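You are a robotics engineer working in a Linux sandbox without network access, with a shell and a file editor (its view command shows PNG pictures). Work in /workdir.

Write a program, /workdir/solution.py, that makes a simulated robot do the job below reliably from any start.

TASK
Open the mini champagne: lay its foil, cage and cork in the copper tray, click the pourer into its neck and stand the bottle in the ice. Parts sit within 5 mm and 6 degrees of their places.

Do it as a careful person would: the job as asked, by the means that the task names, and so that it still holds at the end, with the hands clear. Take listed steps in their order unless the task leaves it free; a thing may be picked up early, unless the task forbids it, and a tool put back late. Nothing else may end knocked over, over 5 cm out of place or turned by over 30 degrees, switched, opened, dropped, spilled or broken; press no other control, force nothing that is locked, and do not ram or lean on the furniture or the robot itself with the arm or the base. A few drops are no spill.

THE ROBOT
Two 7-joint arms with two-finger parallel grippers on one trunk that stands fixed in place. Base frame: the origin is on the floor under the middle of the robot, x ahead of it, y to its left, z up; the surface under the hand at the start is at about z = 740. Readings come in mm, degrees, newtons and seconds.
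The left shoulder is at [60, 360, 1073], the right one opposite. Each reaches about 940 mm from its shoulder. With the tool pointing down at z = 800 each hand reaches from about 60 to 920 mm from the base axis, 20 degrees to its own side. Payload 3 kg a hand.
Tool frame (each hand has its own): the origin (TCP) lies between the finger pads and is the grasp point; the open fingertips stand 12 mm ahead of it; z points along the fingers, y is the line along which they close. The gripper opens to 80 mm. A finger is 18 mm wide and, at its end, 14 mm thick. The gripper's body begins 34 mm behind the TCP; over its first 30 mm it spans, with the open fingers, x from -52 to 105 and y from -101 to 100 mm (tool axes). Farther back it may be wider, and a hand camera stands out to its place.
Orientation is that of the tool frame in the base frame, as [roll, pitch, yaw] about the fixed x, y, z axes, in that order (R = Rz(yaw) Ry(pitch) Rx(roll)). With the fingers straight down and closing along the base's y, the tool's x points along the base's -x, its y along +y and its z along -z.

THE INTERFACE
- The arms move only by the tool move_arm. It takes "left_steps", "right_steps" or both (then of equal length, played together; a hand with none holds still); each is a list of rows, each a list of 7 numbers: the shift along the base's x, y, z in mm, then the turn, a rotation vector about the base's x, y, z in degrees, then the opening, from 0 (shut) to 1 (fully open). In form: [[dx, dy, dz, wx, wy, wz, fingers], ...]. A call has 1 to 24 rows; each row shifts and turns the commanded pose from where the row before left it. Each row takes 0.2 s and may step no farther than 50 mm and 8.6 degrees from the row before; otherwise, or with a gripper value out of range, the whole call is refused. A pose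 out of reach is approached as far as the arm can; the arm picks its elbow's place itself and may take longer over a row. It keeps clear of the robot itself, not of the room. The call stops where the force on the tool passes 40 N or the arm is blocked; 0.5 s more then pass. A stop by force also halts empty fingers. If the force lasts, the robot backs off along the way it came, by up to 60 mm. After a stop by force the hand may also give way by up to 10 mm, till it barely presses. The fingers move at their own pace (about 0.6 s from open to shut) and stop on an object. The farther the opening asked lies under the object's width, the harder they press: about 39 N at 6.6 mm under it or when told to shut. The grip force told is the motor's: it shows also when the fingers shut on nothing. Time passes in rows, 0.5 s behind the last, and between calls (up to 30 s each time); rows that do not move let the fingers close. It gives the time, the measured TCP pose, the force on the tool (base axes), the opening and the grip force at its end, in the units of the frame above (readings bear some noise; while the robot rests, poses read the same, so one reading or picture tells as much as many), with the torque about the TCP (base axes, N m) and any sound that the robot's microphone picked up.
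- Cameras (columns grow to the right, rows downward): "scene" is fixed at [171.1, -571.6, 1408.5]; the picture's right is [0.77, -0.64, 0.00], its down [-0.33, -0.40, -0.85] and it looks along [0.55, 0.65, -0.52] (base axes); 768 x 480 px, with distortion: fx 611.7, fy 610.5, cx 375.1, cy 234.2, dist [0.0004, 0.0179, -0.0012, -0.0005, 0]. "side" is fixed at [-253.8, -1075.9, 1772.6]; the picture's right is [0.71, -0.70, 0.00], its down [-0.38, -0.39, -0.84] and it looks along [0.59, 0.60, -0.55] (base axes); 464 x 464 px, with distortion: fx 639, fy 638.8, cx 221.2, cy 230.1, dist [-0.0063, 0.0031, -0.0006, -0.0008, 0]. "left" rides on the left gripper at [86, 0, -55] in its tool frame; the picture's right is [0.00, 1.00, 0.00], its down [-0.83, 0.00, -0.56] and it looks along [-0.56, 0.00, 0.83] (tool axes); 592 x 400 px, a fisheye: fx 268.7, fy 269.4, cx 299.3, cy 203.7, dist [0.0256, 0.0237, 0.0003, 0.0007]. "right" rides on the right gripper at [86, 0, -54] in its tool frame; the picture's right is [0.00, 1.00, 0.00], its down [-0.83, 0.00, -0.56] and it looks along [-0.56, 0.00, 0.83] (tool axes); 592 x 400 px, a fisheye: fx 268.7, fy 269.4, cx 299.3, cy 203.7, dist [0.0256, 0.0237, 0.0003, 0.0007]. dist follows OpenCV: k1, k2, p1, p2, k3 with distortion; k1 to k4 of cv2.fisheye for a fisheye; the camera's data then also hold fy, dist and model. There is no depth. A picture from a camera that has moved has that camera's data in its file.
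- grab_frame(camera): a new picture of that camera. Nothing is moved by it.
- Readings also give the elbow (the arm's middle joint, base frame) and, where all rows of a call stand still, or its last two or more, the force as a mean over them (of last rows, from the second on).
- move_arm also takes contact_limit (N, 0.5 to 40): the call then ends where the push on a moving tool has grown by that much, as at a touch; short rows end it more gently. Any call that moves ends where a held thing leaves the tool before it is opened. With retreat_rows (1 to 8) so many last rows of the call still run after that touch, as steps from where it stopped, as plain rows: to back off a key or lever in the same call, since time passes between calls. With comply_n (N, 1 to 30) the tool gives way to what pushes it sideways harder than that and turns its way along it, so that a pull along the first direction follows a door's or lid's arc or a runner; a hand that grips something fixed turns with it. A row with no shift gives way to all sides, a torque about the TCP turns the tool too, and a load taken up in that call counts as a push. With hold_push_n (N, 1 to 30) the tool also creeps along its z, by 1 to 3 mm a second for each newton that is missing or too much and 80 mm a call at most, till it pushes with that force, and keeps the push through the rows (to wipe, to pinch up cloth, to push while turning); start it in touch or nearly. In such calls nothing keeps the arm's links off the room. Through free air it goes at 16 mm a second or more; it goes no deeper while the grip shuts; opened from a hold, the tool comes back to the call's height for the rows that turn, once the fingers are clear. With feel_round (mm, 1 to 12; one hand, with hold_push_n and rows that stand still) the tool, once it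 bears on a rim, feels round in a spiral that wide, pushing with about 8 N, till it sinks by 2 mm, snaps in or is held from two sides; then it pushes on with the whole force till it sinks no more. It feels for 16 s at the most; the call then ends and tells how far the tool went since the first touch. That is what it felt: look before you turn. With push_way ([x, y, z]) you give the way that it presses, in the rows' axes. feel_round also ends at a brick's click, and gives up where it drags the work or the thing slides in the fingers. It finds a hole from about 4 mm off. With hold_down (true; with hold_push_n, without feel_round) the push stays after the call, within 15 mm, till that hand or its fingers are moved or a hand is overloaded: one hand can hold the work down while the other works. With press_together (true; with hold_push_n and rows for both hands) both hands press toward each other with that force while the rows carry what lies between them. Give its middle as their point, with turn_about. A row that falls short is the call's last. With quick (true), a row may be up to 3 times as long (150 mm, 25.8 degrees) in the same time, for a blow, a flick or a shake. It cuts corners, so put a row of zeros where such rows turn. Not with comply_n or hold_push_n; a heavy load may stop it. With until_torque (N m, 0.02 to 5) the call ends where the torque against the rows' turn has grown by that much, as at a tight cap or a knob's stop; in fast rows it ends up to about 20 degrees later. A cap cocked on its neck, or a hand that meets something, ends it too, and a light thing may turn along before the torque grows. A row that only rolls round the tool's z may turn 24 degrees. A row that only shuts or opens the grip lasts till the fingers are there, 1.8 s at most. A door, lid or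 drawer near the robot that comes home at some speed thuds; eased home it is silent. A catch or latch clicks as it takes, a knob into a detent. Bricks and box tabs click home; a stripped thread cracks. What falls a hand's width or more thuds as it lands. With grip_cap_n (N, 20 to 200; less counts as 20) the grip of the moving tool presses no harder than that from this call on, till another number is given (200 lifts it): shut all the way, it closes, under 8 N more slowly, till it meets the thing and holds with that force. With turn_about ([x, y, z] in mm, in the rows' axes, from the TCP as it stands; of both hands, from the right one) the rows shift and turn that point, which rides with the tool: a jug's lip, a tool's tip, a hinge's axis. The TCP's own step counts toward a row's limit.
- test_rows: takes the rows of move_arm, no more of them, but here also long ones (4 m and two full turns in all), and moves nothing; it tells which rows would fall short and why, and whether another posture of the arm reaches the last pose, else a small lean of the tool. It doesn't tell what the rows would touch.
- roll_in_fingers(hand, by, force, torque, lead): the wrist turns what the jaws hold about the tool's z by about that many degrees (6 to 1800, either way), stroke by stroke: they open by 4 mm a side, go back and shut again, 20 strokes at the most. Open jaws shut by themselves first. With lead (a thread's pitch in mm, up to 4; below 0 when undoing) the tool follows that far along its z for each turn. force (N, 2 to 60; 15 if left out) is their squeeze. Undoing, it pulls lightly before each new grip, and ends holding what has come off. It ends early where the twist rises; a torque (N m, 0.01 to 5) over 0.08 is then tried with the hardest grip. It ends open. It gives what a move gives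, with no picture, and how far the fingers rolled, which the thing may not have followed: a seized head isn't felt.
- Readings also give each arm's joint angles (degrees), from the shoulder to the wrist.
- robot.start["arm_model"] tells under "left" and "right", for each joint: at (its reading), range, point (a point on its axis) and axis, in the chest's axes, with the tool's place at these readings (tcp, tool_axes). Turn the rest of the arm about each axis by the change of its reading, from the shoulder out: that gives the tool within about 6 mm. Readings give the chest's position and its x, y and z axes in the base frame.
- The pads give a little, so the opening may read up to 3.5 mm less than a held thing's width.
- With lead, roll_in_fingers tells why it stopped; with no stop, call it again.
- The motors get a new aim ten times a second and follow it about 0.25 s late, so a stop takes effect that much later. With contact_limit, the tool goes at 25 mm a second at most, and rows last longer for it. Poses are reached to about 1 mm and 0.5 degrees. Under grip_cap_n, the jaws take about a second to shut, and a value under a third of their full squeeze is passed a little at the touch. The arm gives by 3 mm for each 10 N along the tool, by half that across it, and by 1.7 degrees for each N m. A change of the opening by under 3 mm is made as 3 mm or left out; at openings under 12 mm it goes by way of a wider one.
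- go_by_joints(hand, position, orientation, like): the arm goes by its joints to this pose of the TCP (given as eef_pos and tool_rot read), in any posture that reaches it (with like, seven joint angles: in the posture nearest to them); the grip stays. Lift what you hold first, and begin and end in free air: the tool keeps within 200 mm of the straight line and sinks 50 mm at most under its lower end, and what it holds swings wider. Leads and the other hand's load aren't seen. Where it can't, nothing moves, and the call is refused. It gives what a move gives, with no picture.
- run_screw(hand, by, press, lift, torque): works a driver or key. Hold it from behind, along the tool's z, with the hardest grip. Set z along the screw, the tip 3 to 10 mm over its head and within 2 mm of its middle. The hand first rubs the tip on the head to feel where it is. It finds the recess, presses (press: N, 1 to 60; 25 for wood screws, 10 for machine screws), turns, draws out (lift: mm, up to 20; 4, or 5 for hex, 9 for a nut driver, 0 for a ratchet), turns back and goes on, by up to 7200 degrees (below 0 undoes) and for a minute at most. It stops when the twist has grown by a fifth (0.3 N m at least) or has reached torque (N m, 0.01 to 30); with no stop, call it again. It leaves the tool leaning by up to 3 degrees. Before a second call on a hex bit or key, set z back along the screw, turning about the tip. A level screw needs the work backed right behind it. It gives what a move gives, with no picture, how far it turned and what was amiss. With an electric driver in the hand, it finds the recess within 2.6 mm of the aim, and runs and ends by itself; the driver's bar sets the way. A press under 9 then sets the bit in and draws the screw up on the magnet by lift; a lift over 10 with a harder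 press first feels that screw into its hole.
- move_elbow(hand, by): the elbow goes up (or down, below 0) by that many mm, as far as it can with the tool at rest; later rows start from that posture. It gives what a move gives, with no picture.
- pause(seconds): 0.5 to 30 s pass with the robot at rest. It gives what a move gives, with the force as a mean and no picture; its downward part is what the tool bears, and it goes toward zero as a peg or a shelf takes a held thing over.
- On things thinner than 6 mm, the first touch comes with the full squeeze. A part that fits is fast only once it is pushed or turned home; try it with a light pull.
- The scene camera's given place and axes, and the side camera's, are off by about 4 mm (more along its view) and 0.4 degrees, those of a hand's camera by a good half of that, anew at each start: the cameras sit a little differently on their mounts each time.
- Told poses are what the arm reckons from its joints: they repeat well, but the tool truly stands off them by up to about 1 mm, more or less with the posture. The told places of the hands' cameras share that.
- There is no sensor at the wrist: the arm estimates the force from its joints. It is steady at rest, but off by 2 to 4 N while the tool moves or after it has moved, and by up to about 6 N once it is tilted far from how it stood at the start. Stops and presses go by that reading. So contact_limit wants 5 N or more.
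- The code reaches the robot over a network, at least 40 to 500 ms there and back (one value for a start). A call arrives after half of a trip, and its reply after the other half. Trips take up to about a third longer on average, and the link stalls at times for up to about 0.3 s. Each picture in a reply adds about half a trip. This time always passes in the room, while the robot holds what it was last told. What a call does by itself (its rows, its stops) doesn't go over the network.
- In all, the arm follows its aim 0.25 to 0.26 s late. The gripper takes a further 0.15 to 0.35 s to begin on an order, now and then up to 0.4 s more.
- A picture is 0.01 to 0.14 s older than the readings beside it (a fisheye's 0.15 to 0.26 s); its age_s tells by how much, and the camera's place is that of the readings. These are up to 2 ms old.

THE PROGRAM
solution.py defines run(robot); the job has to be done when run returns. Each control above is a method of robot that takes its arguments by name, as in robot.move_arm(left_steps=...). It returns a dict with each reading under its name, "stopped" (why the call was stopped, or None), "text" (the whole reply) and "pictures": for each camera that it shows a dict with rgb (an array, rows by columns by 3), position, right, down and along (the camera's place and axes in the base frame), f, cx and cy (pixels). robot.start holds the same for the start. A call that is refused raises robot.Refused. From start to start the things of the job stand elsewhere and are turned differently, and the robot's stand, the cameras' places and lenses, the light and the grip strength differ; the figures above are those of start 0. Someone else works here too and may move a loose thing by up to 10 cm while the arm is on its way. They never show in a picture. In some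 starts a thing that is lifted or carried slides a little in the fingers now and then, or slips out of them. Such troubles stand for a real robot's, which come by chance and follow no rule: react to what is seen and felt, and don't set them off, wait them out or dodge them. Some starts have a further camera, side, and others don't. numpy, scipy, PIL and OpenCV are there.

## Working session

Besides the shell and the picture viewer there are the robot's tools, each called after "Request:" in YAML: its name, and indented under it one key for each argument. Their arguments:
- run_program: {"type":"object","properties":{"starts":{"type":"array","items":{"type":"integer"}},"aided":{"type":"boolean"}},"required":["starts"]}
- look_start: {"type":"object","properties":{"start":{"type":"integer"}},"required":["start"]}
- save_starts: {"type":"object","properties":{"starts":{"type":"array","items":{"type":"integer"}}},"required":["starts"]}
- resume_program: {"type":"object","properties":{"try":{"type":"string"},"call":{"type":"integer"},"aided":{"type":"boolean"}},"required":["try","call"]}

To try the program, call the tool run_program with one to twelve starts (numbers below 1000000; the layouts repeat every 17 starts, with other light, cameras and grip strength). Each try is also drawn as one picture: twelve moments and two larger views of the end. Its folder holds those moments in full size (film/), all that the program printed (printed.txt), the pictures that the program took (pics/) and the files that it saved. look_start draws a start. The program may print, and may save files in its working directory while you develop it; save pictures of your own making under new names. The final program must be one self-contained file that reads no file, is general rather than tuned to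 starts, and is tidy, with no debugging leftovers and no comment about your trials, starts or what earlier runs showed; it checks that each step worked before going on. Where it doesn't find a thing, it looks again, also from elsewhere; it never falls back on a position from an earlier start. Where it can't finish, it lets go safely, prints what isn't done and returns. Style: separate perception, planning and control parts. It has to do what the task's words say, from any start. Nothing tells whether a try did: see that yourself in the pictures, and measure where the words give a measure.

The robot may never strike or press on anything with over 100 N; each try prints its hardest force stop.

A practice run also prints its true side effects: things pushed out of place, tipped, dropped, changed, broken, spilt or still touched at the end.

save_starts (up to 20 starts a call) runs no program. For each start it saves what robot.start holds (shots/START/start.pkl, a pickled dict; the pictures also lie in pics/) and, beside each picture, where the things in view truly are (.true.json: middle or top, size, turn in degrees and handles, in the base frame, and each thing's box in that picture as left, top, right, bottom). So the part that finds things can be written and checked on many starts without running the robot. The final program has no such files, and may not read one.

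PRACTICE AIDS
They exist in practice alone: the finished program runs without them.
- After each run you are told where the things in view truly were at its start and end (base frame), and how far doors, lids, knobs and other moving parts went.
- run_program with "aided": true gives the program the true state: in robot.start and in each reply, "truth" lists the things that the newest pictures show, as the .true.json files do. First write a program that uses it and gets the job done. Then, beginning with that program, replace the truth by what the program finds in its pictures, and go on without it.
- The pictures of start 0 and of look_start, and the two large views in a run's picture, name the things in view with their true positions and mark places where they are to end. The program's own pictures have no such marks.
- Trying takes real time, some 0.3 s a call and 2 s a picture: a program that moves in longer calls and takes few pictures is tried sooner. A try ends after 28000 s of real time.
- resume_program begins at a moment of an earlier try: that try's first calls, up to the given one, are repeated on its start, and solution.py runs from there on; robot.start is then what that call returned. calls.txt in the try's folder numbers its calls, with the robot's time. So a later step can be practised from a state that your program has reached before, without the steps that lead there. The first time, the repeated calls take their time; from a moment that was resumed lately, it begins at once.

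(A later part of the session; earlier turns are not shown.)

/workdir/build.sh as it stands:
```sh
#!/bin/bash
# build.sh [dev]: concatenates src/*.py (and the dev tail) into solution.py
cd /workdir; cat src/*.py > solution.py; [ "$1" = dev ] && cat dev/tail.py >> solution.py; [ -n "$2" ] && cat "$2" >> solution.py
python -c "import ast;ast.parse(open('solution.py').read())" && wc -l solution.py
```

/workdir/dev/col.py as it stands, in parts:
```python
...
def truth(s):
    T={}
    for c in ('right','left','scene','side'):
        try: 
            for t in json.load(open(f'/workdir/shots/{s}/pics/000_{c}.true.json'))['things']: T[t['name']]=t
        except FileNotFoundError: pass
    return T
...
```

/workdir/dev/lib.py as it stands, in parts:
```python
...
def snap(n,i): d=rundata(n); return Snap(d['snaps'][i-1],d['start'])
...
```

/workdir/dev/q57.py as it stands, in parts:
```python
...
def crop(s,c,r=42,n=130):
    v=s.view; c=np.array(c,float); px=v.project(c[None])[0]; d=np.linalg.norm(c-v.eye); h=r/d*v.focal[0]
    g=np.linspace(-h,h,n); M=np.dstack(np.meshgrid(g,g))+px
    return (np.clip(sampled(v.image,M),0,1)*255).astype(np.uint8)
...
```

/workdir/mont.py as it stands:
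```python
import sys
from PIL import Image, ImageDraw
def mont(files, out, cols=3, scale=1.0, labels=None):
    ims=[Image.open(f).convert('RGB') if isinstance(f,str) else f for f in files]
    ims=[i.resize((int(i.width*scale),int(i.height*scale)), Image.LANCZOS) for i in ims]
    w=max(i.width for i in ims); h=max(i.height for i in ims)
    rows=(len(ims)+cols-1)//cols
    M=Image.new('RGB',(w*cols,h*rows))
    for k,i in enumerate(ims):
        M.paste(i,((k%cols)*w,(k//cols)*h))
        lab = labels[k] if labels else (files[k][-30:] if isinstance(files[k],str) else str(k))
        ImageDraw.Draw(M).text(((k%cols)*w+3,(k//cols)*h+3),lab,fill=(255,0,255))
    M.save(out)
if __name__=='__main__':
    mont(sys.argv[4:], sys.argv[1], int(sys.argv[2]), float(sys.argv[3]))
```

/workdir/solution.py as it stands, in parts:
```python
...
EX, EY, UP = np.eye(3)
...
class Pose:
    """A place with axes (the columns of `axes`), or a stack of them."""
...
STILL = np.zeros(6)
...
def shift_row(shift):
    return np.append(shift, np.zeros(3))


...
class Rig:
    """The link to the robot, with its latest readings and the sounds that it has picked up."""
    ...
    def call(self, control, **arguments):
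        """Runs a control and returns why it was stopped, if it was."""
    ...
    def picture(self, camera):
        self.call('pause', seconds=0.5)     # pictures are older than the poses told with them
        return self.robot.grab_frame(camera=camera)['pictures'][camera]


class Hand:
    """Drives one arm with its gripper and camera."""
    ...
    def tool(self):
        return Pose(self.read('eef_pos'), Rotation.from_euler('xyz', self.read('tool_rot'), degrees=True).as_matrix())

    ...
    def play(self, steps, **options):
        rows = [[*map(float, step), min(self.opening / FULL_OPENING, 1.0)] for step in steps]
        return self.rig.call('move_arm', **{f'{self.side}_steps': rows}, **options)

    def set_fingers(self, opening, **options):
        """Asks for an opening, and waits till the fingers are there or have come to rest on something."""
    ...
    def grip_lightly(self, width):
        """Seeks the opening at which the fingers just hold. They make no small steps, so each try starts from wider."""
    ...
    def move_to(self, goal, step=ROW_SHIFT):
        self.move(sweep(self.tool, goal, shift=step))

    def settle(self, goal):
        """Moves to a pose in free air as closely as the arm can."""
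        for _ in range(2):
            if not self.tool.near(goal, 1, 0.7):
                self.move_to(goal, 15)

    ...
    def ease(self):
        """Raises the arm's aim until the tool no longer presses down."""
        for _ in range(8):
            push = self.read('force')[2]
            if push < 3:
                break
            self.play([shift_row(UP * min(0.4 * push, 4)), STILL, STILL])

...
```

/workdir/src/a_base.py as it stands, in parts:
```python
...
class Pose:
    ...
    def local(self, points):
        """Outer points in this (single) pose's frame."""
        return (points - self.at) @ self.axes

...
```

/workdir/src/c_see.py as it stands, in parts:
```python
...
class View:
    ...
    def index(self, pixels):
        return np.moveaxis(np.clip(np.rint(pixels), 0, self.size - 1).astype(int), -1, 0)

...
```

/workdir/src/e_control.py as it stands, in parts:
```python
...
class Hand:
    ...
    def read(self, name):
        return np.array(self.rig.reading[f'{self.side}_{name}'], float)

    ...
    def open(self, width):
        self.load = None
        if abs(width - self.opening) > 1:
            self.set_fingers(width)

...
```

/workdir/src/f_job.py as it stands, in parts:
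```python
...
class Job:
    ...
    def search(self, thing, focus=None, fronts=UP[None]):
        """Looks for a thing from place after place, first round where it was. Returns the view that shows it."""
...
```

```bash
cd /workdir; n=$(grep -n "approach foil" runs/080_start194/log.txt | head -1 | cut -d: -f1); sed -n "$((n-6)),$((n+62))p" runs/080_start194/log.txt | sed 's/q\[[^]]*\]//; s/the commanded pose is now the measured one//' | cut -c1-210
```

```text
  #86 168s r 1  [ 539.8 -389.5 1079.5] h35 t0 l-0 F[-0.3 -0.1 -0.3] w55.1/0   
    journey [0, 'J', 3] (0.1s)
  #87 170s r J  [ 593.9    6.6 1020.5] h160 t-23 l0 F[-0.5  1.4  0.2] w55.1/0  dq1 
  #88 172s r 3  [652.   46.5 988.6] h160 t-23 l0 F[0.2 2.1 0.3] w55.1/0   
  #90 picture 15 right
    confirm bottle True [670.7  39.6 740.3] y-40.2 z[-0.  0.  1.] ERR [ 0.7 -1.3  0.3] yaw -1.2 tilt 0.1/0 (0.1s)
    approach foil cost 0.4 pick [670.7  39.8 943.3] h160 t-23 l0 anchor tray (2.5s)
  #91 176s r 10 {'contact_limit': 7.0} [670.8  40.2 943.1] h160 t-23 l0 F[-0.3  2.   0.5] w55.1/0   
  #92 178s r 1 {'grip_cap_n': 20} [670.6  40.1 943.2] h160 t-23 l0 F[-0.4  2.7  0.5] w34.3/20   
  #93 179s r 1 {'grip_cap_n': 20} [670.6  40.1 943.2] h160 t-23 l0 F[-0.5  2.5  0.4] w34.3/20   
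  #94 180s r 2  [670.4  39.6 943.6] h160 t-22 l0 F[-0.5  2.4 -5.5] w34.3/20   
  #95 181s r 2  [671.2  39.6 945.2] h160 t-23 l0 F[ -1.2   2.  -10. ] w34.3/19   
  #96 182s r 2  [671.3  39.5 947.5] h160 t-23 l0 F[ -0.4   2.7 -15. ] w34.3/20   
  #97 183s r 2  [671.2  39.7 957.8] h160 t-23 l-0 F[0.  0.3 2.2] w34.3/19    heard: pop, pop
  #98 184s r 1  [670.7  40.3 955.1] h160 t-23 l-0 F[-0.1  0.7  1.9] w54.3/0   
  #99 185s r 3  [670.7  40.3 943. ] h160 t-22 l0 F[-0.5  0.5  0.9] w54.3/0   
  #100 187s r 1  [670.8  40.2 943.1] h160 t-22 l0 F[-0.6  0.3  1. ] w43.2/0   
  #101 188s r 1  [670.8  40.1 943.2] h160 t-22 l0 F[-0.6  0.3  1.7] w35.1/4   
  #102 192s r 14  [ 670.9   39.9 1007.3] h160 t-22 l0 F[ 0.3 -1.  -1.2] w35.1/3   
  #103 193s r 2  [ 629.5   20.7 1006.3] h160 t-22 l0 F[ 0.3  1.2 -0.6] w35.1/3   
  #105 picture 16 right
  #106 195s r 2  [ 670.5   38.9 1007.9] h160 t-22 l0 F[-0.4  0.8  0.2] w35.1/4   
  #107 200s r 21 {'contact_limit': 7.0} [671.4  39.4 946.8] h160 t-22 l-0 F[-1.2  2.   0.9] w35.1/3   
  #108 201s r 1  [671.4  39.4 946.6] h160 t-22 l-0 F[-0.1  1.8  0.7] w54.1/0   
  #109 203s r 5  [653.   45.7 992.9] h160 t-22 l-0 F[-0.2  1.5 -0.5] w54.1/0   
  #110 204s l 14 {'contact_limit': 5} [669.4  40.6 823.5] h110 t-90 l-0 F[ 2.1  1.  -4.8] w55.9/33   stopped in row 4 (left hand): the force on the tool changed by as much as was asked; the commanded pose now l
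    lower 15.0 (0.0s)
  #111 205s l 1  [669.4  40.6 823.4] h110 t-90 l-0 F[ 2.   1.  -4.4] w55.9/34   
    journey [1] (0.0s)
  #112 208s r 1  [653.1  46.8 989.7] h160 t-23 l0 F[-0.5  0.4  0.6] w54.1/0   
  #114 picture 17 right
    confirm bottle True [667.4  42.4 740.2] y-40.2 z[-0.  0.  1.] ERR [-1.8  1.6  0.2] yaw -1.2 tilt 0.2/0 (0.1s)
    approach foil cost 0.4 pick [667.   42.9 943.2] h160 t-23 l0 anchor tray (2.3s)
  #115 210s r 1  [648.4  49.  989.4] h160 t-23 l0 F[1.1 1.1 0.7] w54.1/0   
  #116 213s r 11 {'contact_limit': 7.0} [667.1  42.6 943.4] h160 t-23 l0 F[-0.3  1.2  0.8] w54.1/0   
  #117 215s r 1 {'grip_cap_n': 20} [667.   42.2 943. ] h160 t-23 l0 F[-0.6  0.3  0.4] w35.4/20   
  #118 216s r 1 {'grip_cap_n': 20} [667.   42.2 943.1] h160 t-23 l0 F[-0.7  0.2  0.2] w35.4/20   
  #119 217s r 2  [666.8  42.5 946.5] h160 t-23 l0 F[0.1 0.8 0.1] w35.4/20   
  #120 218s r 2  [666.9  42.5 948.7] h160 t-23 l0 F[ 0.1  0.9 -0.5] w35.4/20   
  #121 219s r 2  [666.8  42.5 952.7] h160 t-23 l0 F[ 0.   1.4 -1.5] w35.4/20   
  #122 220s r 1  [666.8  42.6 952.8] h160 t-23 l0 F[ 0.1  1.6 -1.3] w54.3/0   
  #123 221s r 2  [666.7  42.5 942.6] h160 t-23 l0 F[-0.8  1.5  1.1] w54.3/0   
  #124 223s r 1  [666.7  42.6 942.8] h160 t-23 l0 F[-0.8  1.4  0.9] w43.2/0   
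  #125 225s r 1  [667.7  42.3 942.8] h160 t-23 l0 F[-0.3  0.  -0.5] w35.1/3   
  #126 228s r 14  [ 666.1   42.3 1007. ] h160 t-23 l0 F[ 1.1  1.5 -1. ] w35.1/3   
  #127 229s r 2  [ 625.3   23.5 1006.9] h160 t-23 l0 F[-0.3  2.6  0.3] w35.1/2   
  #129 picture 18 right
  #130 232s r 2  [ 666.6   42.  1006.5] h160 t-23 l0 F[-0.5  0.3 -0.1] w35.1/3   
  #131 236s r 21 {'contact_limit': 7.0} [666.   42.1 945.6] h160 t-23 l0 F[ 0.4 -0.7  1.4] w35.1/3   
  #132 238s r 1  [665.9  42.2 945.6] h160 t-23 l0 F[0.6 0.1 1.3] w54.1/0   
  #133 239s r 5  [648.9  49.2 992. ] h160 t-23 l0 F[-0.2  2.1 -0.7] w54.1/0   
  #134 241s l 14 {'contact_limit': 5} [669.3  40.6 823.4] h110 t-90 l-0 F[ 2.   0.6 -5.2] w55.9/34   stopped in row 3 (left hand): the force on the tool changed by as much as was asked; the commanded pose now l
    lower 14.9 (0.0s)
  #135 242s l 1  [669.3  40.6 823.4] h110 t-90 l-0 F[ 1.7  0.9 -4.7] w55.9/34   
    journey [2] (0.0s)
  #136 245s r 2  [648.5  46.2 988.8] h170 t-23 l0 F[0.5 0.8 0.3] w54.1/0   
  #138 picture 19 right
    confirm bottle True [668.   38.4 740.1] y-40.2 z[-0.  0.  1.] ERR [-1.1 -2.   0.1] yaw -1.2 tilt 0.3/0 (0.1s)
    approach foil cost 0.3 pick [667.7  39.6 943.1] h170 t-23 l0 anchor tray (2.4s)
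  #139 247s r 1  [648.6  42.8 989.9] h169 t-23 l0 F[ 1.2  1.  -0.2] w54.1/0   
  #140 250s r 11 {'contact_limit': 7.0} [667.1  39.4 941.9] h170 t-23 l0 F[-0.3  0.1  1.3] w54.1/0   
  #141 251s r 1 {'grip_cap_n': 20} [667.1  39.3 942.1] h170 t-23 l0 F[-0.1 -0.4  1.5] w35.4/18   
  #142 252s r 1 {'grip_cap_n': 20} [667.1  39.4 942.1] h170 t-23 l0 F[-0.2 -0.3  1.5] w35.4/18   
  #143 253s r 2  [667.2  39.2 945.5] h170 t-23 l-0 F[1.2 0.5 0.3] w35.4/18   
  #144 254s r 2  [666.9  39.5 948. ] h170 t-23 l0 F[-0.2  0.4 -1.1] w35.4/18   
  #145 255s r 2  [667.2  39.3 951.6] h170 t-23 l-0 F[-0.6  1.5 -1.2] w35.4/18   
  #146 257s r 1  [667.2  39.3 951.5] h170 t-23 l-0 F[-0.7  1.5 -1.1] w54.3/0   
  #147 258s r 2  [667.1  39.8 942. ] h170 t-23 l0 F[-0.1  1.9  0. ] w54.3/0   
  #148 259s r 1  [667.4  39.6 942.1] h170 t-22 l0 F[0.5 1.5 0.7] w42.4/0   
```

```bash
cd /workdir && n=$(grep -n "approach pourer" runs/080_start205/log.txt | head -1 | cut -d: -f1); sed -n "$((n-22)),$((n+50))p" runs/080_start205/log.txt | sed 's/q\[[^]]*\]//; s/the commanded pose is now the measured one//' | cut -c1-210
```

```text
    misplacement cork 8.1 views 1 (0.0s)
    journey [42] (0.2s)
  #147 300s r 24  [ 750.  -281.2  871.6] h-68 t-18 l0 F[-0.5  1.5  1.1] w42.2/0   
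  #148 304s r 18  [ 724.3 -294.1  912.2] h-150 t-60 l0 F[0.8 1.  0.6] w42.2/0   
  #150 picture 24 right
    find cork False  (0.4s)
    journey [2, 'J', 4] (0.2s)
  #151 307s r 2  [ 723.2 -293.6  959.3] h-150 t-60 l0 F[1.3 1.4 1.1] w42.2/0   
  #152 313s r J  [ 759.7 -163.  1020.3] h120 t-60 l0 F[-0.9  0.1  0.7] w42.2/0  dq1 
  #153 314s r 4  [ 759.6 -161.9  912.5] h120 t-60 l-0 F[ 1.7 -1.9  0.8] w42.2/0   
  #155 picture 25 right
    find cork True [ 813.2 -240.4  778. ] y-88.0 z[ 0. -0. -1.] ERR [-0.8 -0.4  0. ] yaw 7.0 tilt 180.0/180 (0.6s)
    misplacement cork 2.4 views 2 (0.1s)
  #156 318s l 14 {'contact_limit': 5} [628.8  71.5 821.3] h110 t-90 l-0 F[-1.4  0.5  2.5] w54.1/33   stopped in row 3 (left hand): the force on the tool changed by as much as was asked; the commanded pose now l
    lower 15.0 (0.0s)
  #157 319s l 1  [628.8  71.6 821.3] h110 t-90 l-0 F[-1.8 -0.8  4. ] w54.1/33   
    journey [2, 'J', 4] (0.1s)
  #158 321s r 2  [ 759.3 -163.4  960.2] h120 t-60 l0 F[3.4 0.3 0.1] w42.2/0   
  #159 323s r J  [634.6 -91.2 959.9] h120 t-0 l0 F[ 2.3 -0.5  0. ] w42.2/0  dq0 
  #160 325s r 4  [634.4 -91.1 831.2] h120 t0 l-0 F[ 0.   1.6 -0.8] w42.2/0   
  #162 picture 26 right
    confirm stand True [634.6 -90.8 740. ] y-0.0 z[0. 0. 1.] ERR [ -0.4  -0.8 -37. ] yaw 90.0 tilt 0.0/0 (0.4s)
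    approach pourer cost 0.3 pick [634.6 -90.8 781. ] h120 t0 l0 anchor bottle (1.6s)
  #163 329s r 10 {'contact_limit': 7.0} [634.3 -91.3 781.2] h120 t0 l-0 F[ 0.9 -0.2  0.4] w42.2/0   
  #164 331s r 1 {'grip_cap_n': 200} [634.2 -91.3 781.2] h120 t0 l-0 F[ 0.8 -0.2  0.4] w25.6/33   
  #165 332s r 1 {'grip_cap_n': 200} [634.2 -91.3 781.2] h120 t0 l-0 F[ 1.  -0.2  0.4] w25.6/33   
    !! pourer MOVED by [-1. -1. 40.] now [634. -91. 817.] yaw -92.0 tilt 0
  #166 335s r 12  [634.5 -91.6 827. ] h120 t0 l-0 F[0.5 0.8 0.6] w25.3/33   
    delivery 10 (0.1s)
  #167 338s r 10  [625.9  76.8 990.6] h130 t0 l0 F[ 0.2  0.3 -0.5] w16.7/33   
  #169 picture 27 right
    confirm bottle True [627.4  76.2 739.8] y155.3 z[ 0. -0.  1.] ERR [ 0.4 -0.8 -0.2] yaw 0.3 tilt 0.0/0 (0.1s)
    delivery 1 (0.0s)
  #170 341s r 1  [627.3  75.8 998.8] h130 t0 l0 F[ 1.4 -0.3  0.6] w16.7/33   
  #172 picture 28 right
    confirm bottle True [627.4  76.2 739.8] y155.3 z[-0. -0.  1.] ERR [ 0.4 -0.9 -0.2] yaw 0.3 tilt 0.0/0 (0.2s)
    carry [627.4  76.1 956.8] h130 t0 l-0 (0.9s)
  #173 344s r 4 {'contact_limit': 7.0} [627.5  77.  981.4] h130 t-0 l-0 F[-0.1  0.7  0. ] w16.7/34   
  #174 347s r 20 {'contact_limit': 5} [627.6  76.8 971.9] h130 t-0 l-0 F[ 1.8 -0.7  1.3] w16.7/33   stopped in row 11 (right hand): the force on the tool changed by as much as was asked; the commanded pose now 
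  #175 348s r 12 {'contact_limit': 5} [627.6  76.8 971.9] h130 t-0 l-0 F[-0.1 -0.5  0.8] w16.7/34   stopped in row 4 (right hand): the force on the tool changed by as much as was asked; the commanded pose now l
    lower 13.1 (0.0s)
  #176 366s r 10 {'hold_push_n': 8, 'feel_round': 6} [628.2  83.  971.9] h130 t-0 l0 F[-0.6 -5.1  9.1] w16.5/33   
  #177 367s r 3  [627.8  83.2 972. ] h130 t-0 l0 F[ 0.7 -4.6  2.8] w16.5/33   
  #178 368s r 3 {'contact_limit': 7.0} [627.5  83.8 984.4] h130 t-0 l0 F[-0.3 -3.  -0.8] w16.5/33   
    delivery 1 (0.0s)
  #179 369s r 1  [626.8  77.6 999.8] h130 t1 l-0 F[ 1.6 -2.  -0.2] w16.5/33   
  #181 picture 29 right
    confirm bottle True [627.3  76.3 739.8] y155.3 z[0. 0. 1.] ERR [ 0.4 -1.7 -0.2] yaw 0.3 tilt 0.0/0 (0.2s)
  #182 372s r 1  [627.2  76.7 998.4] h130 t0 l0 F[2.2 0.9 0.4] w16.5/33   
    carry [627.4  76.3 956.8] h130 t0 l0 (0.3s)
  #183 373s r 4 {'contact_limit': 7.0} [627.4  76.4 987.6] h130 t0 l-0 F[ 1.1 -0.4  0.6] w16.5/33   stopped in row 4 (right hand): the force on the tool changed by as much as was asked; the commanded pose now l
    lower 28.8 (0.0s)
  #184 375s r 3 {'contact_limit': 7.0} [ 627.    75.8 1002.9] h130 t0 l-0 F[-0.9  0.4 -1.4] w16.5/33   
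    delivery 1 (0.0s)
  #185 376s r 1  [627.2  76.4 998.5] h130 t-0 l0 F[0.9 0.4 2. ] w16.5/33   
  #187 picture 30 right
    confirm bottle True [627.4  76.2 739.8] y155.3 z[0. 0. 1.] ERR [ 0.4 -0.7 -0.2] yaw 0.3 tilt 0.0/0 (0.2s)
    carry [627.5  76.3 956.8] h130 t0 l0 (0.3s)
  #188 379s r 4 {'contact_limit': 7.0} [628.9  76.2 987.9] h130 t0 l-0 F[ 0.3 -0.8  0.6] w16.5/33   stopped in row 4 (right hand): the force on the tool changed by as much as was asked; the commanded pose now l
    lower 29.1 (0.0s)
  #189 380s r 3 {'contact_limit': 7.0} [ 627.5   76.2 1002.8] h130 t0 l-0 F[0.2 0.5 0. ] w16.5/33   
    delivery 1 (0.0s)
  #190 381s r 1  [627.3  76.4 999.5] h130 t0 l-0 F[ 0.7 -1.2  0. ] w16.5/33   
  #192 picture 31 right
    confirm bottle True [627.1  76.3 739.8] y155.3 z[0. 0. 1.] ERR [ 0.3 -0.6 -0.2] yaw 0.3 tilt 0.1/0 (0.2s)
    carry [627.6  76.5 956.8] h130 t0 l0 (0.3s)
  #193 384s r 4 {'contact_limit': 7.0} [628.3  76.6 987.9] h130 t-0 l0 F[ 2.5 -0.2  1.5] w16.5/33   stopped in row 4 (right hand): the force on the tool changed by as much as was asked; the commanded pose now l
    lower 29.1 (0.0s)
  #194 386s r 3 {'contact_limit': 7.0} [ 628.4   76.5 1003.5] h130 t-0 l0 F[-0.2  0.5  1.4] w16.5/33   
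    delivery 1 (0.0s)
  #195 387s r 1  [627.   76.7 998.5] h130 t-0 l-0 F[ 0.1  1.1 -1.5] w16.5/33   
  #197 picture 32 right
    confirm bottle True [627.3  76.1 739.8] y155.3 z[0. 0. 1.] ERR [ 0.4 -0.8 -0.2] yaw 0.3 tilt 0.1/0 (0.2s)
```

```bash
cd /workdir && python3 - <<'E'
import glob,re
tot=0
for f in sorted(glob.glob('runs/0[4-8]*/log.txt')):
    L=open(f).read().splitlines()
    ix=[i for i,l in enumerate(L) if 'approach foil' in l]
    if not ix: continue
    seg=L[ix[0]:ix[0]+22]
    p=[l for l in seg if 'heard' in l]
    if not p: continue
    tot+=1
    k=seg.index(p[0])
    def w(l): 
        m=re.search(r'w([\d.]+)/(\d+)',l); return m and m.group(0)
    def z(l):
        m=re.search(r'\[\s*\S+\s+\S+\s+([\d.]+)\s*\]',l); return m and float(m.group(1))
    def F(l):
        m=re.search(r'F\[(.*?)\]',l); return m and m.group(1).split()[-1]
    pr=open(f.replace('log.txt','printed.txt')).read()
    print(f[5:17],re.search(r'pick.*?(h\S+ t\S+)',seg[0]).group(1),w(seg[2]),w(p[0]),'F',F(seg[k-1]),'jump',round(z(p[0])-z(seg[2]),1),p[0].split('heard:')[1],'WEDGE' if 'came along inside' in pr else '') if p[0].count('pop')>1 or 'came along inside' in pr else None
print(tot)
E
```

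```text
040_start117 h180 t-22 None None F 0.3 jump 64.0  pop, pop 
040_start119 h-50 t-15 None None F 0.8 jump 63.9  pop, pop 
040_start122 h86 t30 None None F 2.8 jump 65.1  pop, pop 
048_start112 h-40 t-15 None None F -11.8 jump 9.9  pop, pop 
058_start147 h-50 t-15 w54.0/0 w33.1/18 F -12.1 jump 8.9  pop, pop 
060_start112 h-40 t-15 w33.9/19 w33.9/19 F -11.8 jump 9.4  pop, pop 
062_start163 h-50 t-15 w33.7/21 w33.3/21 F -6.9 jump 6.2  pop, pop 
080_start194 h160 t-23 w34.3/20 w34.3/19 F -15. jump 14.6  pop, pop WEDGE
080_start200 h160 t-23 w54.9/0 w33.8/21 F -6.7 jump 7.1  pop, pop 
102
```

```bash
cd /workdir && cat > dev/y61.py <<'E'
class Arm:
    def __init__(self, *a): self.shunned = []
def show(tag, rig):
    r = rig.reading; T = {t['name']: t for t in r.get('truth') or []}
    print(tag, r.get('right_eef_pos'), 'F', r.get('right_force'), 'w', r.get('right_width'), r.get('right_grip_force'), rig.sounds,
          *[f"| {n[:4]} {T[n]['centre']} y{T[n].get('yaw')} t{T[n].get('tilt')}" for n in ('gold foil', 'wire cage', 'small cork') if n in T])
    rig.sounds = ''
def run(robot):
    rig = Rig(robot); rig.call('pause', seconds=0.5); h = Hand(rig, 'right'); h.opening = 0
    pick = Pose((670.6, 40.1, 943.2), h.tool.axes); show('start', rig); rig.picture('right'); rig.picture('left')
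    for f in (8, 11, 14, 18):
        h.play([STILL] * 10, hold_push_n=f, push_way=[0, 0, -1]); s = 'snap' in rig.sounds; show(f'push {f}', rig)
        if s: break
    h.ease(); h.set_fingers(54); show('open', rig)
    h.move_to(pick, 5); h.settle(pick); h.grip_lightly(35.4); show('gripped', rig)
    for k in range(8): h.play([shift_row(2 * UP)] * 4); show('up', rig)
    rig.picture('right'); rig.picture('left')
E
./build.sh && cat dev/y61.py >> solution.py
```

```text
2474 solution.py
```

Request:
resume_program:
  try: "080_start194"
  call: 97
  aided: true

```text
start 194: the program ran to its end; ended at 222 s after 30 calls; force stops 0; side effects: mini is still touched; mini foil is still touched; picture: runs/081_start194/film.png
truly, at the start (base frame, mm): chiller tray middle [873.0, -170.0, 788.0], turned 61.0 degrees; mini champagne bottle middle [709.0, 62.0, 835.0], turned -32.0 degrees; gold foil middle [709.0, 62.0, 932.0], turned -32.0 degrees; copper pourer middle [685.0, -140.0, 777.0], turned -90.0 degrees
truly, at the end (base frame, mm): chiller tray middle [832.0, -179.0, 788.0], turned 85.0 degrees; mini champagne bottle middle [669.0, 41.0, 835.0], turned -39.0 degrees; gold foil middle [671.0, 40.0, 1009.0], turned -36.0 degrees; small cork middle [670.0, 41.0, 931.0], turned -39.0 degrees; copper pourer middle [685.0, -140.0, 777.0], turned -90.0 degrees
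start [671.2, 39.7, 957.9] F [0.0, 0.2, 2.2] w 34.6 19.9  | gold [670.0, 41.0, 947.0] y-36.0 t1
push 8 [671.2, 39.7, 957.6] F [-0.1, -0.8, 7.2] w 34.6 20.1  | gold [670.0, 40.0, 946.0] y-35.0 t1 | wire [669.0, 42.0, 934.0] y-33.0 t3
push 11 [671.3, 40.1, 956.7] F [-1.2, -1.7, 11.7] w 34.3 20.2  | gold [670.0, 41.0, 946.0] y-35.0 t1 | wire [670.0, 42.0, 934.0] y-32.0 t3
push 14 [671.5, 40.3, 956.6] F [-1.9, -2.2, 13.5] w 34.3 20.0  | gold [670.0, 41.0, 946.0] y-35.0 t1 | wire [670.0, 43.0, 934.0] y-32.0 t3
push 18 [671.6, 40.6, 956.4] F [-2.5, -2.8, 17.8] w 34.3 19.4  | gold [670.0, 41.0, 945.0] y-35.0 t1 | wire [670.0, 43.0, 933.0] y-32.0 t3
open [670.8, 40.0, 956.3] F [-0.6, 0.8, 0.4] w 53.8 0.1  | gold [671.0, 40.0, 946.0] y-38.0 t4 | wire [670.0, 42.0, 934.0] y-33.0 t0
gripped [670.2, 39.7, 943.7] F [-0.2, -0.1, 2.6] w 35.6 2.8  | gold [670.0, 40.0, 946.0] y-36.0 t1 | wire [670.0, 42.0, 934.0] y-31.0 t2
up [670.5, 39.8, 951.4] F [-0.1, 0.5, -1.1] w 35.6 3.2  | gold [671.0, 40.0, 954.0] y-36.0 t1 | wire [670.0, 42.0, 942.0] y-30.0 t2
up [670.6, 40.0, 959.8] F [0.3, 1.3, -0.8] w 35.6 3.3  | gold [671.0, 40.0, 962.0] y-36.0 t1 | wire [670.0, 42.0, 950.0] y-30.0 t2
up [670.6, 39.7, 967.1] F [1.4, 0.0, -2.5] w 35.6 3.7  | gold [671.0, 40.0, 970.0] y-36.0 t1 | wire [670.0, 42.0, 958.0] y-30.0 t2
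up [670.5, 40.0, 975.0] F [0.3, 1.5, -0.8] w 35.6 3.2  | gold [671.0, 40.0, 978.0] y-36.0 t1 | wire [670.0, 42.0, 966.0] y-30.0 t2
up [670.7, 40.0, 983.4] F [0.1, 1.4, -0.7] w 35.6 3.6  | gold [671.0, 40.0, 986.0] y-36.0 t1 | wire [670.0, 42.0, 974.0] y-30.0 t2
up [670.7, 40.1, 991.7] F [0.5, 1.6, -2.0] w 35.6 3.4  | gold [671.0, 40.0, 994.0] y-36.0 t1 | wire [670.0, 42.0, 982.0] y-30.0 t2
up [670.8, 39.8, 999.8] F [0.3, 1.0, -0.4] w 35.6 2.9  | gold [671.0, 40.0, 1002.0] y-36.0 t1 | wire [670.0, 42.0, 990.0] y-30.0 t3
up [670.8, 39.9, 1006.9] F [0.6, 0.5, -0.3] w 35.6 3.3  | gold [671.0, 40.0, 1010.0] y-36.0 t1 | wire [670.0, 42.0, 998.0] y-30.0 t3
```

```bash
cd /workdir && cat > /tmp/b.py <<'E'
import glob,re
R=[]
for f in sorted(glob.glob('/workdir/runs/0[4-8]*/log.txt')):
    L=open(f).read().splitlines()
    ix=[i for i,l in enumerate(L) if 'approach foil' in l]
    if not ix or f[14:17]<'045': continue
    seg=L[ix[0]:ix[0]+16]
    p=[l for l in seg if 'heard' in l and 'pop' in l]
    if not p: continue
    k=seg.index(p[0])
    cb=[l for l in L[:ix[0]] if re.search('(confirm|find) bottle True',l)]
    if not cb: continue
    m=re.search(r' y(-?[\d.]+) ',cb[-1]); e=re.search(r'yaw (-?[\d.]+)',cb[-1]); yaw=float(m.group(1))-(float(e.group(1)) if e else 0)
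    err=re.search(r'ERR \[(.*?)\]',cb[-1])
    h,t=map(int,re.search(r'pick.*?h(\S+) t(\S+)',seg[0]).groups())
    def w(l): 
        m=re.search(r'w([\d.]+)/(\d+)',l); return m and m.group(0)
    def P(l):
        m=re.search(r'\[(.*?)\]',l); return [float(x) for x in m.group(1).split()]
    def F(l):
        m=re.search(r'F\[(.*?)\]',l); return m and [float(x) for x in m.group(1).split()]
    g=[l for l in seg[:k] if 'grip_cap' in l][-1]
    pr=open(f.replace('log.txt','printed.txt')).read()
    rel=(h-yaw)%360
    R.append((rel%180,f"{f[14:26]} rel{rel:4.0f} t{t:4d} {w(g)} {w(p[0])} F{F(seg[k-1])} jump {[round(a-b,1) for a,b in zip(P(p[0]),P(g))]} {'DOUBLE' if p[0].count('pop')>1 else ''} {'WEDGE' if 'came along inside' in pr else ''}"))
for r in sorted(R): print(r[1])
E
python3 /tmp/b.py
```

```text
058_start147 rel   0 t -15 w34.0/18 w33.1/18 F[1.3, 0.1, -12.1] jump [-0.3, 0.2, 9.0] DOUBLE 
060_start147 rel   0 t -15 w34.0/18 w33.0/17 F[1.6, -1.1, -10.7] jump [-0.4, 0.2, 9.2]  
062_start175 rel 182 t -23 w34.0/15 w34.0/16 F[1.5, -0.7, -10.8] jump [-0.2, -0.2, 9.3]  
077_start198 rel   4 t -15 w34.4/20 w34.4/20 F[1.9, -0.6, -10.5] jump [-0.6, 1.5, 8.5]  
061_start160 rel 185 t -23 w33.9/17 w33.9/18 F[0.9, -0.8, -10.5] jump [-0.3, 0.3, 8.2]  
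063_start177 rel 187 t -23 w34.3/20 w33.9/20 F[0.9, -0.9, -17.9] jump [-0.1, -0.5, 13.5]  
050_start129 rel 188 t -15 w33.7/18 w33.7/17 F[1.0, -1.4, -5.8] jump [-0.4, 0.1, 5.0]  
062_start163 rel 190 t -15 w33.7/21 w33.3/21 F[0.1, 1.0, -6.9] jump [-0.1, 0.5, 6.2] DOUBLE 
058_start146 rel 196 t -15 w34.2/18 w34.2/18 F[1.7, 0.5, -15.5] jump [-0.6, -0.9, 10.5]  
057_start146 rel 198 t -15 w34.4/18 w34.4/18 F[1.7, 0.5, -17.0] jump [-1.0, 0.0, 11.3]  
077_start194 rel 198 t -23 w34.3/20 w34.3/19 F[0.7, 2.2, -14.2] jump [0.4, 0.3, 12.5]  
060_start112 rel 199 t -15 w33.9/19 w33.9/19 F[2.1, -2.1, -11.8] jump [0.1, 0.4, 9.3] DOUBLE 
080_start194 rel 199 t -23 w34.3/20 w34.3/19 F[-0.4, 2.7, -15.0] jump [0.6, -0.4, 14.6] DOUBLE WEDGE
048_start112 rel 200 t -15 None None F[2.9, -0.6, -11.8] jump [0.4, 0.5, 9.5] DOUBLE 
077_start197 rel 200 t -15 w34.2/18 w33.2/17 F[1.3, 0.5, -11.2] jump [0.4, 0.3, 9.2]  
050_start122 rel 248 t  30 w34.2/20 w34.2/20 F[0.9, 0.1, -3.2] jump [0.0, 0.6, 3.3]  
055_start122 rel 248 t  30 w34.0/19 w34.0/19 F[1.9, 0.9, -4.3] jump [0.6, 0.7, 5.7]  
048_start122 rel 249 t  30 None None F[-0.8, 0.2, -5.7] jump [0.5, 0.5, 5.5]  
057_start139 rel 256 t  30 w34.0/18 w33.9/18 F[-1.8, -1.3, -10.4] jump [-0.2, -0.5, 7.6]  
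058_start139 rel 256 t  30 w34.0/18 w33.9/18 F[-0.4, -2.2, -11.8] jump [-0.2, 0.2, 7.7]  
063_start159 rel  76 t -15 w33.6/21 w32.5/22 F[0.9, -1.1, -10.6] jump [0.6, 0.0, 8.8]  
062_start156 rel 258 t  30 w33.8/19 w33.7/18 F[0.7, -0.2, -10.3] jump [0.1, -0.2, 7.4]  
063_start156 rel 258 t  30 w33.8/19 w33.7/18 F[1.6, 1.2, -9.9] jump [0.7, 0.2, 7.4]  
062_start159 rel  79 t -15 w33.6/21 w32.5/16 F[2.2, -0.5, -10.8] jump [0.3, 0.5, 11.2]  
048_start125 rel  81 t -15 None None F[-0.5, -1.1, -20.1] jump [0.6, 0.1, 15.8]  
058_start142 rel  85 t -15 w34.5/19 w34.5/19 F[4.3, -0.9, -16.1] jump [-0.2, -0.3, 15.1]  
060_start142 rel  85 t -15 w34.5/20 w34.5/20 F[4.3, -3.0, -17.2] jump [0.3, 0.6, 14.7]  
057_start142 rel  91 t -15 w34.5/19 w34.5/19 F[4.7, -0.3, -18.1] jump [0.4, 0.1, 13.8]  
061_start156 rel 271 t  30 w34.4/19 w34.4/19 F[1.4, -0.2, -10.4] jump [0.1, 0.3, 7.0]  
048_start111 rel  97 t   8 None None F[-1.6, 1.1, -14.6] jump [-0.1, 0.4, 10.8]  
048_start118 rel 100 t -23 None None F[-0.9, -3.5, -19.0] jump [-0.4, 0.4, 13.8]  
055_start135 rel 100 t -23 w33.6/18 w32.8/18 F[0.2, -0.3, -11.4] jump [0.2, -0.2, 15.4]  
062_start162 rel 101 t   7 w33.9/19 w33.9/18 F[-1.0, -1.0, -13.3] jump [-0.7, -0.1, 11.3]  
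064_start179 rel 101 t   7 w33.7/20 w32.6/21 F[-1.1, 1.8, -9.9] jump [0.6, 0.1, 8.5]  
077_start196 rel 101 t   7 w33.9/18 w33.6/18 F[0.3, -0.8, -8.5] jump [0.0, -0.3, 7.8]  
048_start128 rel 102 t   8 None None F[1.5, -0.7, -9.7] jump [-0.4, 0.2, 9.2]  
077_start199 rel 282 t  -8 w33.9/18 w33.9/18 F[0.3, 0.3, -15.1] jump [0.3, -0.4, 13.0]  
080_start203 rel 103 t -23 w33.9/19 w33.9/19 F[0.4, -0.3, -15.5] jump [-0.2, -0.3, 10.7]  
048_start113 rel 286 t -15 None None F[-1.4, -1.4, -15.7] jump [0.4, -0.2, 17.4]  
058_start138 rel 286 t -22 w35.0/18 w34.2/16 F[0.1, -0.5, -12.0] jump [0.9, 0.4, 13.2]  
066_start189 rel 287 t -23 w34.2/18 w34.2/18 F[0.7, -1.5, -16.5] jump [0.6, 1.6, 17.8]  
057_start138 rel 289 t -23 w34.4/19 w34.2/19 F[2.1, 0.3, -11.3] jump [-0.8, 0.1, 8.0]  
060_start138 rel 289 t -23 w34.2/18 w34.2/19 F[2.0, 0.0, -12.3] jump [-0.2, 0.5, 10.0]  
063_start169 rel 109 t -23 w34.2/21 w33.3/18 F[4.5, 2.4, -10.7] jump [0.0, -0.6, 10.7]  
050_start128 rel 112 t   7 w34.3/17 w33.7/18 F[0.9, 0.6, -9.7] jump [0.3, 0.6, 9.6]  
063_start172 rel 295 t -23 w34.3/18 w33.9/16 F[1.6, 0.2, -9.9] jump [0.5, 0.1, 10.3]  
080_start206 rel 296 t -15 w34.2/17 w34.2/16 F[0.8, 0.5, -8.7] jump [0.5, 0.0, 8.1]  
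050_start111 rel 117 t   7 w34.2/20 w34.2/20 F[-0.9, 0.2, -14.1] jump [0.3, -0.2, 10.2]  
055_start133 rel 121 t -15 w34.0/19 w33.8/20 F[0.9, 0.6, -5.3] jump [-0.3, 0.4, 5.1]  
077_start195 rel 301 t -15 w34.2/17 w34.2/17 F[3.3, -0.2, -16.5] jump [0.7, 0.4, 12.9]  
064_start178 rel 302 t -15 w33.8/20 w33.8/19 F[1.0, -1.2, -14.1] jump [-0.2, 1.7, 17.9]  
057_start144 rel 303 t -15 w33.8/19 w33.8/18 F[3.2, -1.4, -19.9] jump [-0.4, -0.3, 13.5]  
062_start167 rel 123 t -15 w33.7/21 w33.7/21 F[-0.3, 0.2, -7.4] jump [-0.2, -0.1, 2.3]  
064_start184 rel 123 t -15 w33.9/18 w33.9/18 F[0.1, -0.2, -15.4] jump [-1.0, -0.2, 10.5]  
055_start116 rel 124 t -15 w33.8/19 w33.8/20 F[2.4, 0.9, -17.1] jump [0.2, -0.1, 12.3]  
058_start144 rel 304 t -15 w33.8/18 w33.8/19 F[4.1, 0.9, -22.3] jump [0.2, -0.6, 15.0]  
060_start144 rel 304 t -15 w33.8/18 w33.8/19 F[3.5, -0.6, -19.7] jump [-0.4, 0.6, 14.8]  
050_start116 rel 125 t -16 w33.8/20 w33.8/20 F[1.6, 2.0, -16.4] jump [0.7, 0.3, 12.0]  
050_start131 rel 307 t -15 w34.0/18 w33.2/19 F[0.8, -0.2, -7.7] jump [-0.2, 0.1, 8.7]  
061_start165 rel 308 t -15 w34.1/17 w33.3/18 F[1.9, -1.6, -9.9] jump [-0.1, 0.1, 9.0]  
080_start201 rel 132 t -15 w34.4/17 w34.3/17 F[-0.8, 0.0, -10.4] jump [1.0, -0.3, 7.4]  
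063_start170 rel 150 t -15 w34.1/20 w34.3/20 F[3.7, -1.4, -17.1] jump [0.1, 2.2, 11.1]  
055_start134 rel 331 t -23 w34.3/17 w34.3/17 F[-1.5, -1.0, -15.9] jump [-0.6, -0.5, 11.6]  
061_start168 rel 331 t -23 w33.7/17 w32.9/18 F[-2.0, -1.5, -10.6] jump [-0.1, 0.5, 9.8]  
080_start200 rel 332 t -23 w33.8/22 w33.8/21 F[0.0, -1.1, -6.7] jump [-0.2, 0.8, 6.7] DOUBLE 
080_start202 rel 332 t -23 w34.2/19 w34.2/18 F[-0.1, 1.3, -10.5] jump [0.7, 1.7, 14.3]  
064_start185 rel 334 t -23 w34.3/20 w34.2/18 F[-2.3, -0.6, -12.3] jump [-0.5, 0.0, 7.1]  
055_start132 rel 336 t -23 w34.0/21 w34.0/20 F[-0.4, 1.5, -13.2] jump [0.7, -0.1, 6.1]  
061_start166 rel 337 t -23 w34.5/18 w34.5/18 F[-0.1, -3.5, -17.8] jump [0.4, 0.2, 14.1]  
064_start183 rel 339 t -23 w34.2/19 w33.8/18 F[-1.4, 1.2, -11.2] jump [-0.3, -0.7, 6.7]  
058_start136 rel 160 t -15 w34.2/18 w33.9/17 F[2.6, -0.7, -12.3] jump [0.2, 0.8, 11.1]  
060_start136 rel 160 t -15 w34.2/18 w33.9/17 F[3.1, -1.1, -11.9] jump [0.2, 0.0, 7.9]  
055_start136 rel 161 t -15 w34.2/18 w33.9/18 F[3.3, -1.1, -12.2] jump [0.5, 1.0, 11.0]  
063_start171 rel 161 t -15 w34.5/17 w34.5/17 F[2.7, -3.9, -18.2] jump [0.2, 0.3, 15.2]  
062_start158 rel 162 t -23 w33.9/18 w33.9/18 F[-2.3, 0.6, -13.4] jump [-0.1, -0.1, 9.3]  
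080_start204 rel 162 t -15 w34.4/18 w34.4/18 F[0.6, -0.9, -15.9] jump [0.4, 0.4, 11.3]  
057_start137 rel 165 t -15 w34.1/17 w34.1/17 F[3.5, -0.4, -18.1] jump [-0.1, -0.5, 14.4]  
058_start137 rel 165 t -15 w34.2/18 w34.1/17 F[3.1, 0.9, -17.2] jump [0.1, 0.1, 15.2]  
080_start205 rel 165 t -15 w33.8/18 w33.6/18 F[0.2, 0.9, -11.1] jump [0.4, -0.5, 7.1]  
061_start154 rel 166 t -15 w34.1/21 w34.1/21 F[2.6, -0.1, -15.0] jump [-0.5, -0.8, 10.7]  
061_start157 rel 168 t -15 w33.9/20 w33.9/21 F[1.6, -2.2, -14.8] jump [-0.4, 0.2, 13.2]  
063_start174 rel 168 t -15 w33.9/19 w33.9/19 F[-0.2, 0.5, -12.2] jump [-0.6, -0.4, 7.5]  
077_start191 rel 169 t -15 w33.6/18 w33.6/19 F[1.6, -1.0, -8.4] jump [-0.2, 0.5, 4.6]  
055_start130 rel 356 t -15 w34.4/18 w34.4/18 F[2.8, 0.0, -15.4] jump [0.6, 0.6, 14.4]  
064_start180 rel 177 t -15 w34.0/17 w34.0/16 F[3.1, 2.3, -9.4] jump [0.1, -0.1, 9.8]  
062_start164 rel 358 t -15 w34.6/21 w34.6/21 F[1.8, -0.1, -13.6] jump [-0.5, 0.4, 11.1]  
077_start147 rel 358 t -15 w34.0/18 w33.0/17 F[1.8, -1.4, -11.2] jump [0.0, -0.6, 9.2]  
050_start113 rel 359 t -15 w34.6/16 w34.6/17 F[1.2, 0.3, -13.9] jump [0.5, 0.1, 11.1]  
050_start130 rel 359 t -15 w34.4/17 w34.4/18 F[3.5, 0.3, -18.5] jump [0.6, 0.3, 10.5]  
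064_start181 rel 359 t -15 w34.5/20 w34.5/19 F[0.9, -1.0, -18.6] jump [0.3, 0.4, 11.8]  
```

```bash
cd /workdir/dev && export OMP_NUM_THREADS=1 OPENBLAS_NUM_THREADS=1 && cat > v_.py <<'E'
exec(open('lib.py').read())
ims=[]
for i in (27,28,29,30,33,36):
    s=snap((80,205),i); t=s.truth.get('pourer')
    print(i,s.tool.at,s.width,t and (t['centre'],t.get('tilt'),t.get('yaw')), t and s.tool.local(np.array(t['centre'],float)))
    im=Image.fromarray(s.d['picture']['rgb']).crop((190,60,410,330)).resize((440,540)); im.save(f'/tmp/p{i}.png'); ims.append(im)
o=Image.new('RGB',(1320,1080))
for k,m in enumerate(ims): o.paste(m,(440*(k%3),540*(k//3)))
o.save('/tmp/o.png')
E
python3 v_.py; cd ..; grep -h "pourer SLID\|SLID in" runs/0[5-8]*/log.txt | awk '{print $2}' | sort | uniq -c; for f in runs/0[5-8]*/log.txt; do grep -H -A12 "approach pourer" $f | grep -E "w1[0-9]\.[0-9]/" | head -1 | cut -c1-120; done
```

```text
27 [625.8  76.4 990.7] 16.7 ([625.0, 77.0, 966.0], 0, -84.0) [-0.93  0.14 24.7 ]
28 [627.3  75.9 998.8] 16.7 ([627.0, 76.0, 974.0], 0, -83.0) [-0.23  0.08 24.8 ]
29 [627.6  77.4 999.9] 16.5 ([627.0, 78.0, 975.0], 1, -84.0) [-0.67  0.24 24.9 ]
30 [627.3  76.3 998.9] 16.5 ([627.0, 76.0, 975.0], 2, -84.0) [-0.05  0.3  23.9 ]
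33 [ 627.8   78.1 1000.4] 16.5 ([627.0, 78.0, 976.0], 1, -86.0) [-0.22  0.72 24.4 ]
36 [627.1  78.5 999.3] 16.3 ([627.0, 78.0, 976.0], 1, -89.0) [ 0.36  0.56 23.3 ]
     16 bottle
      2 cork
     12 foil
      9 pourer
runs/080_start205/log.txt-  #167 338s r 10  [625.9  76.8 990.6] h130 t0 l0 F[ 0.2  0.3 -0.5] w16.7/33 q[ 34  34   5  81 
```

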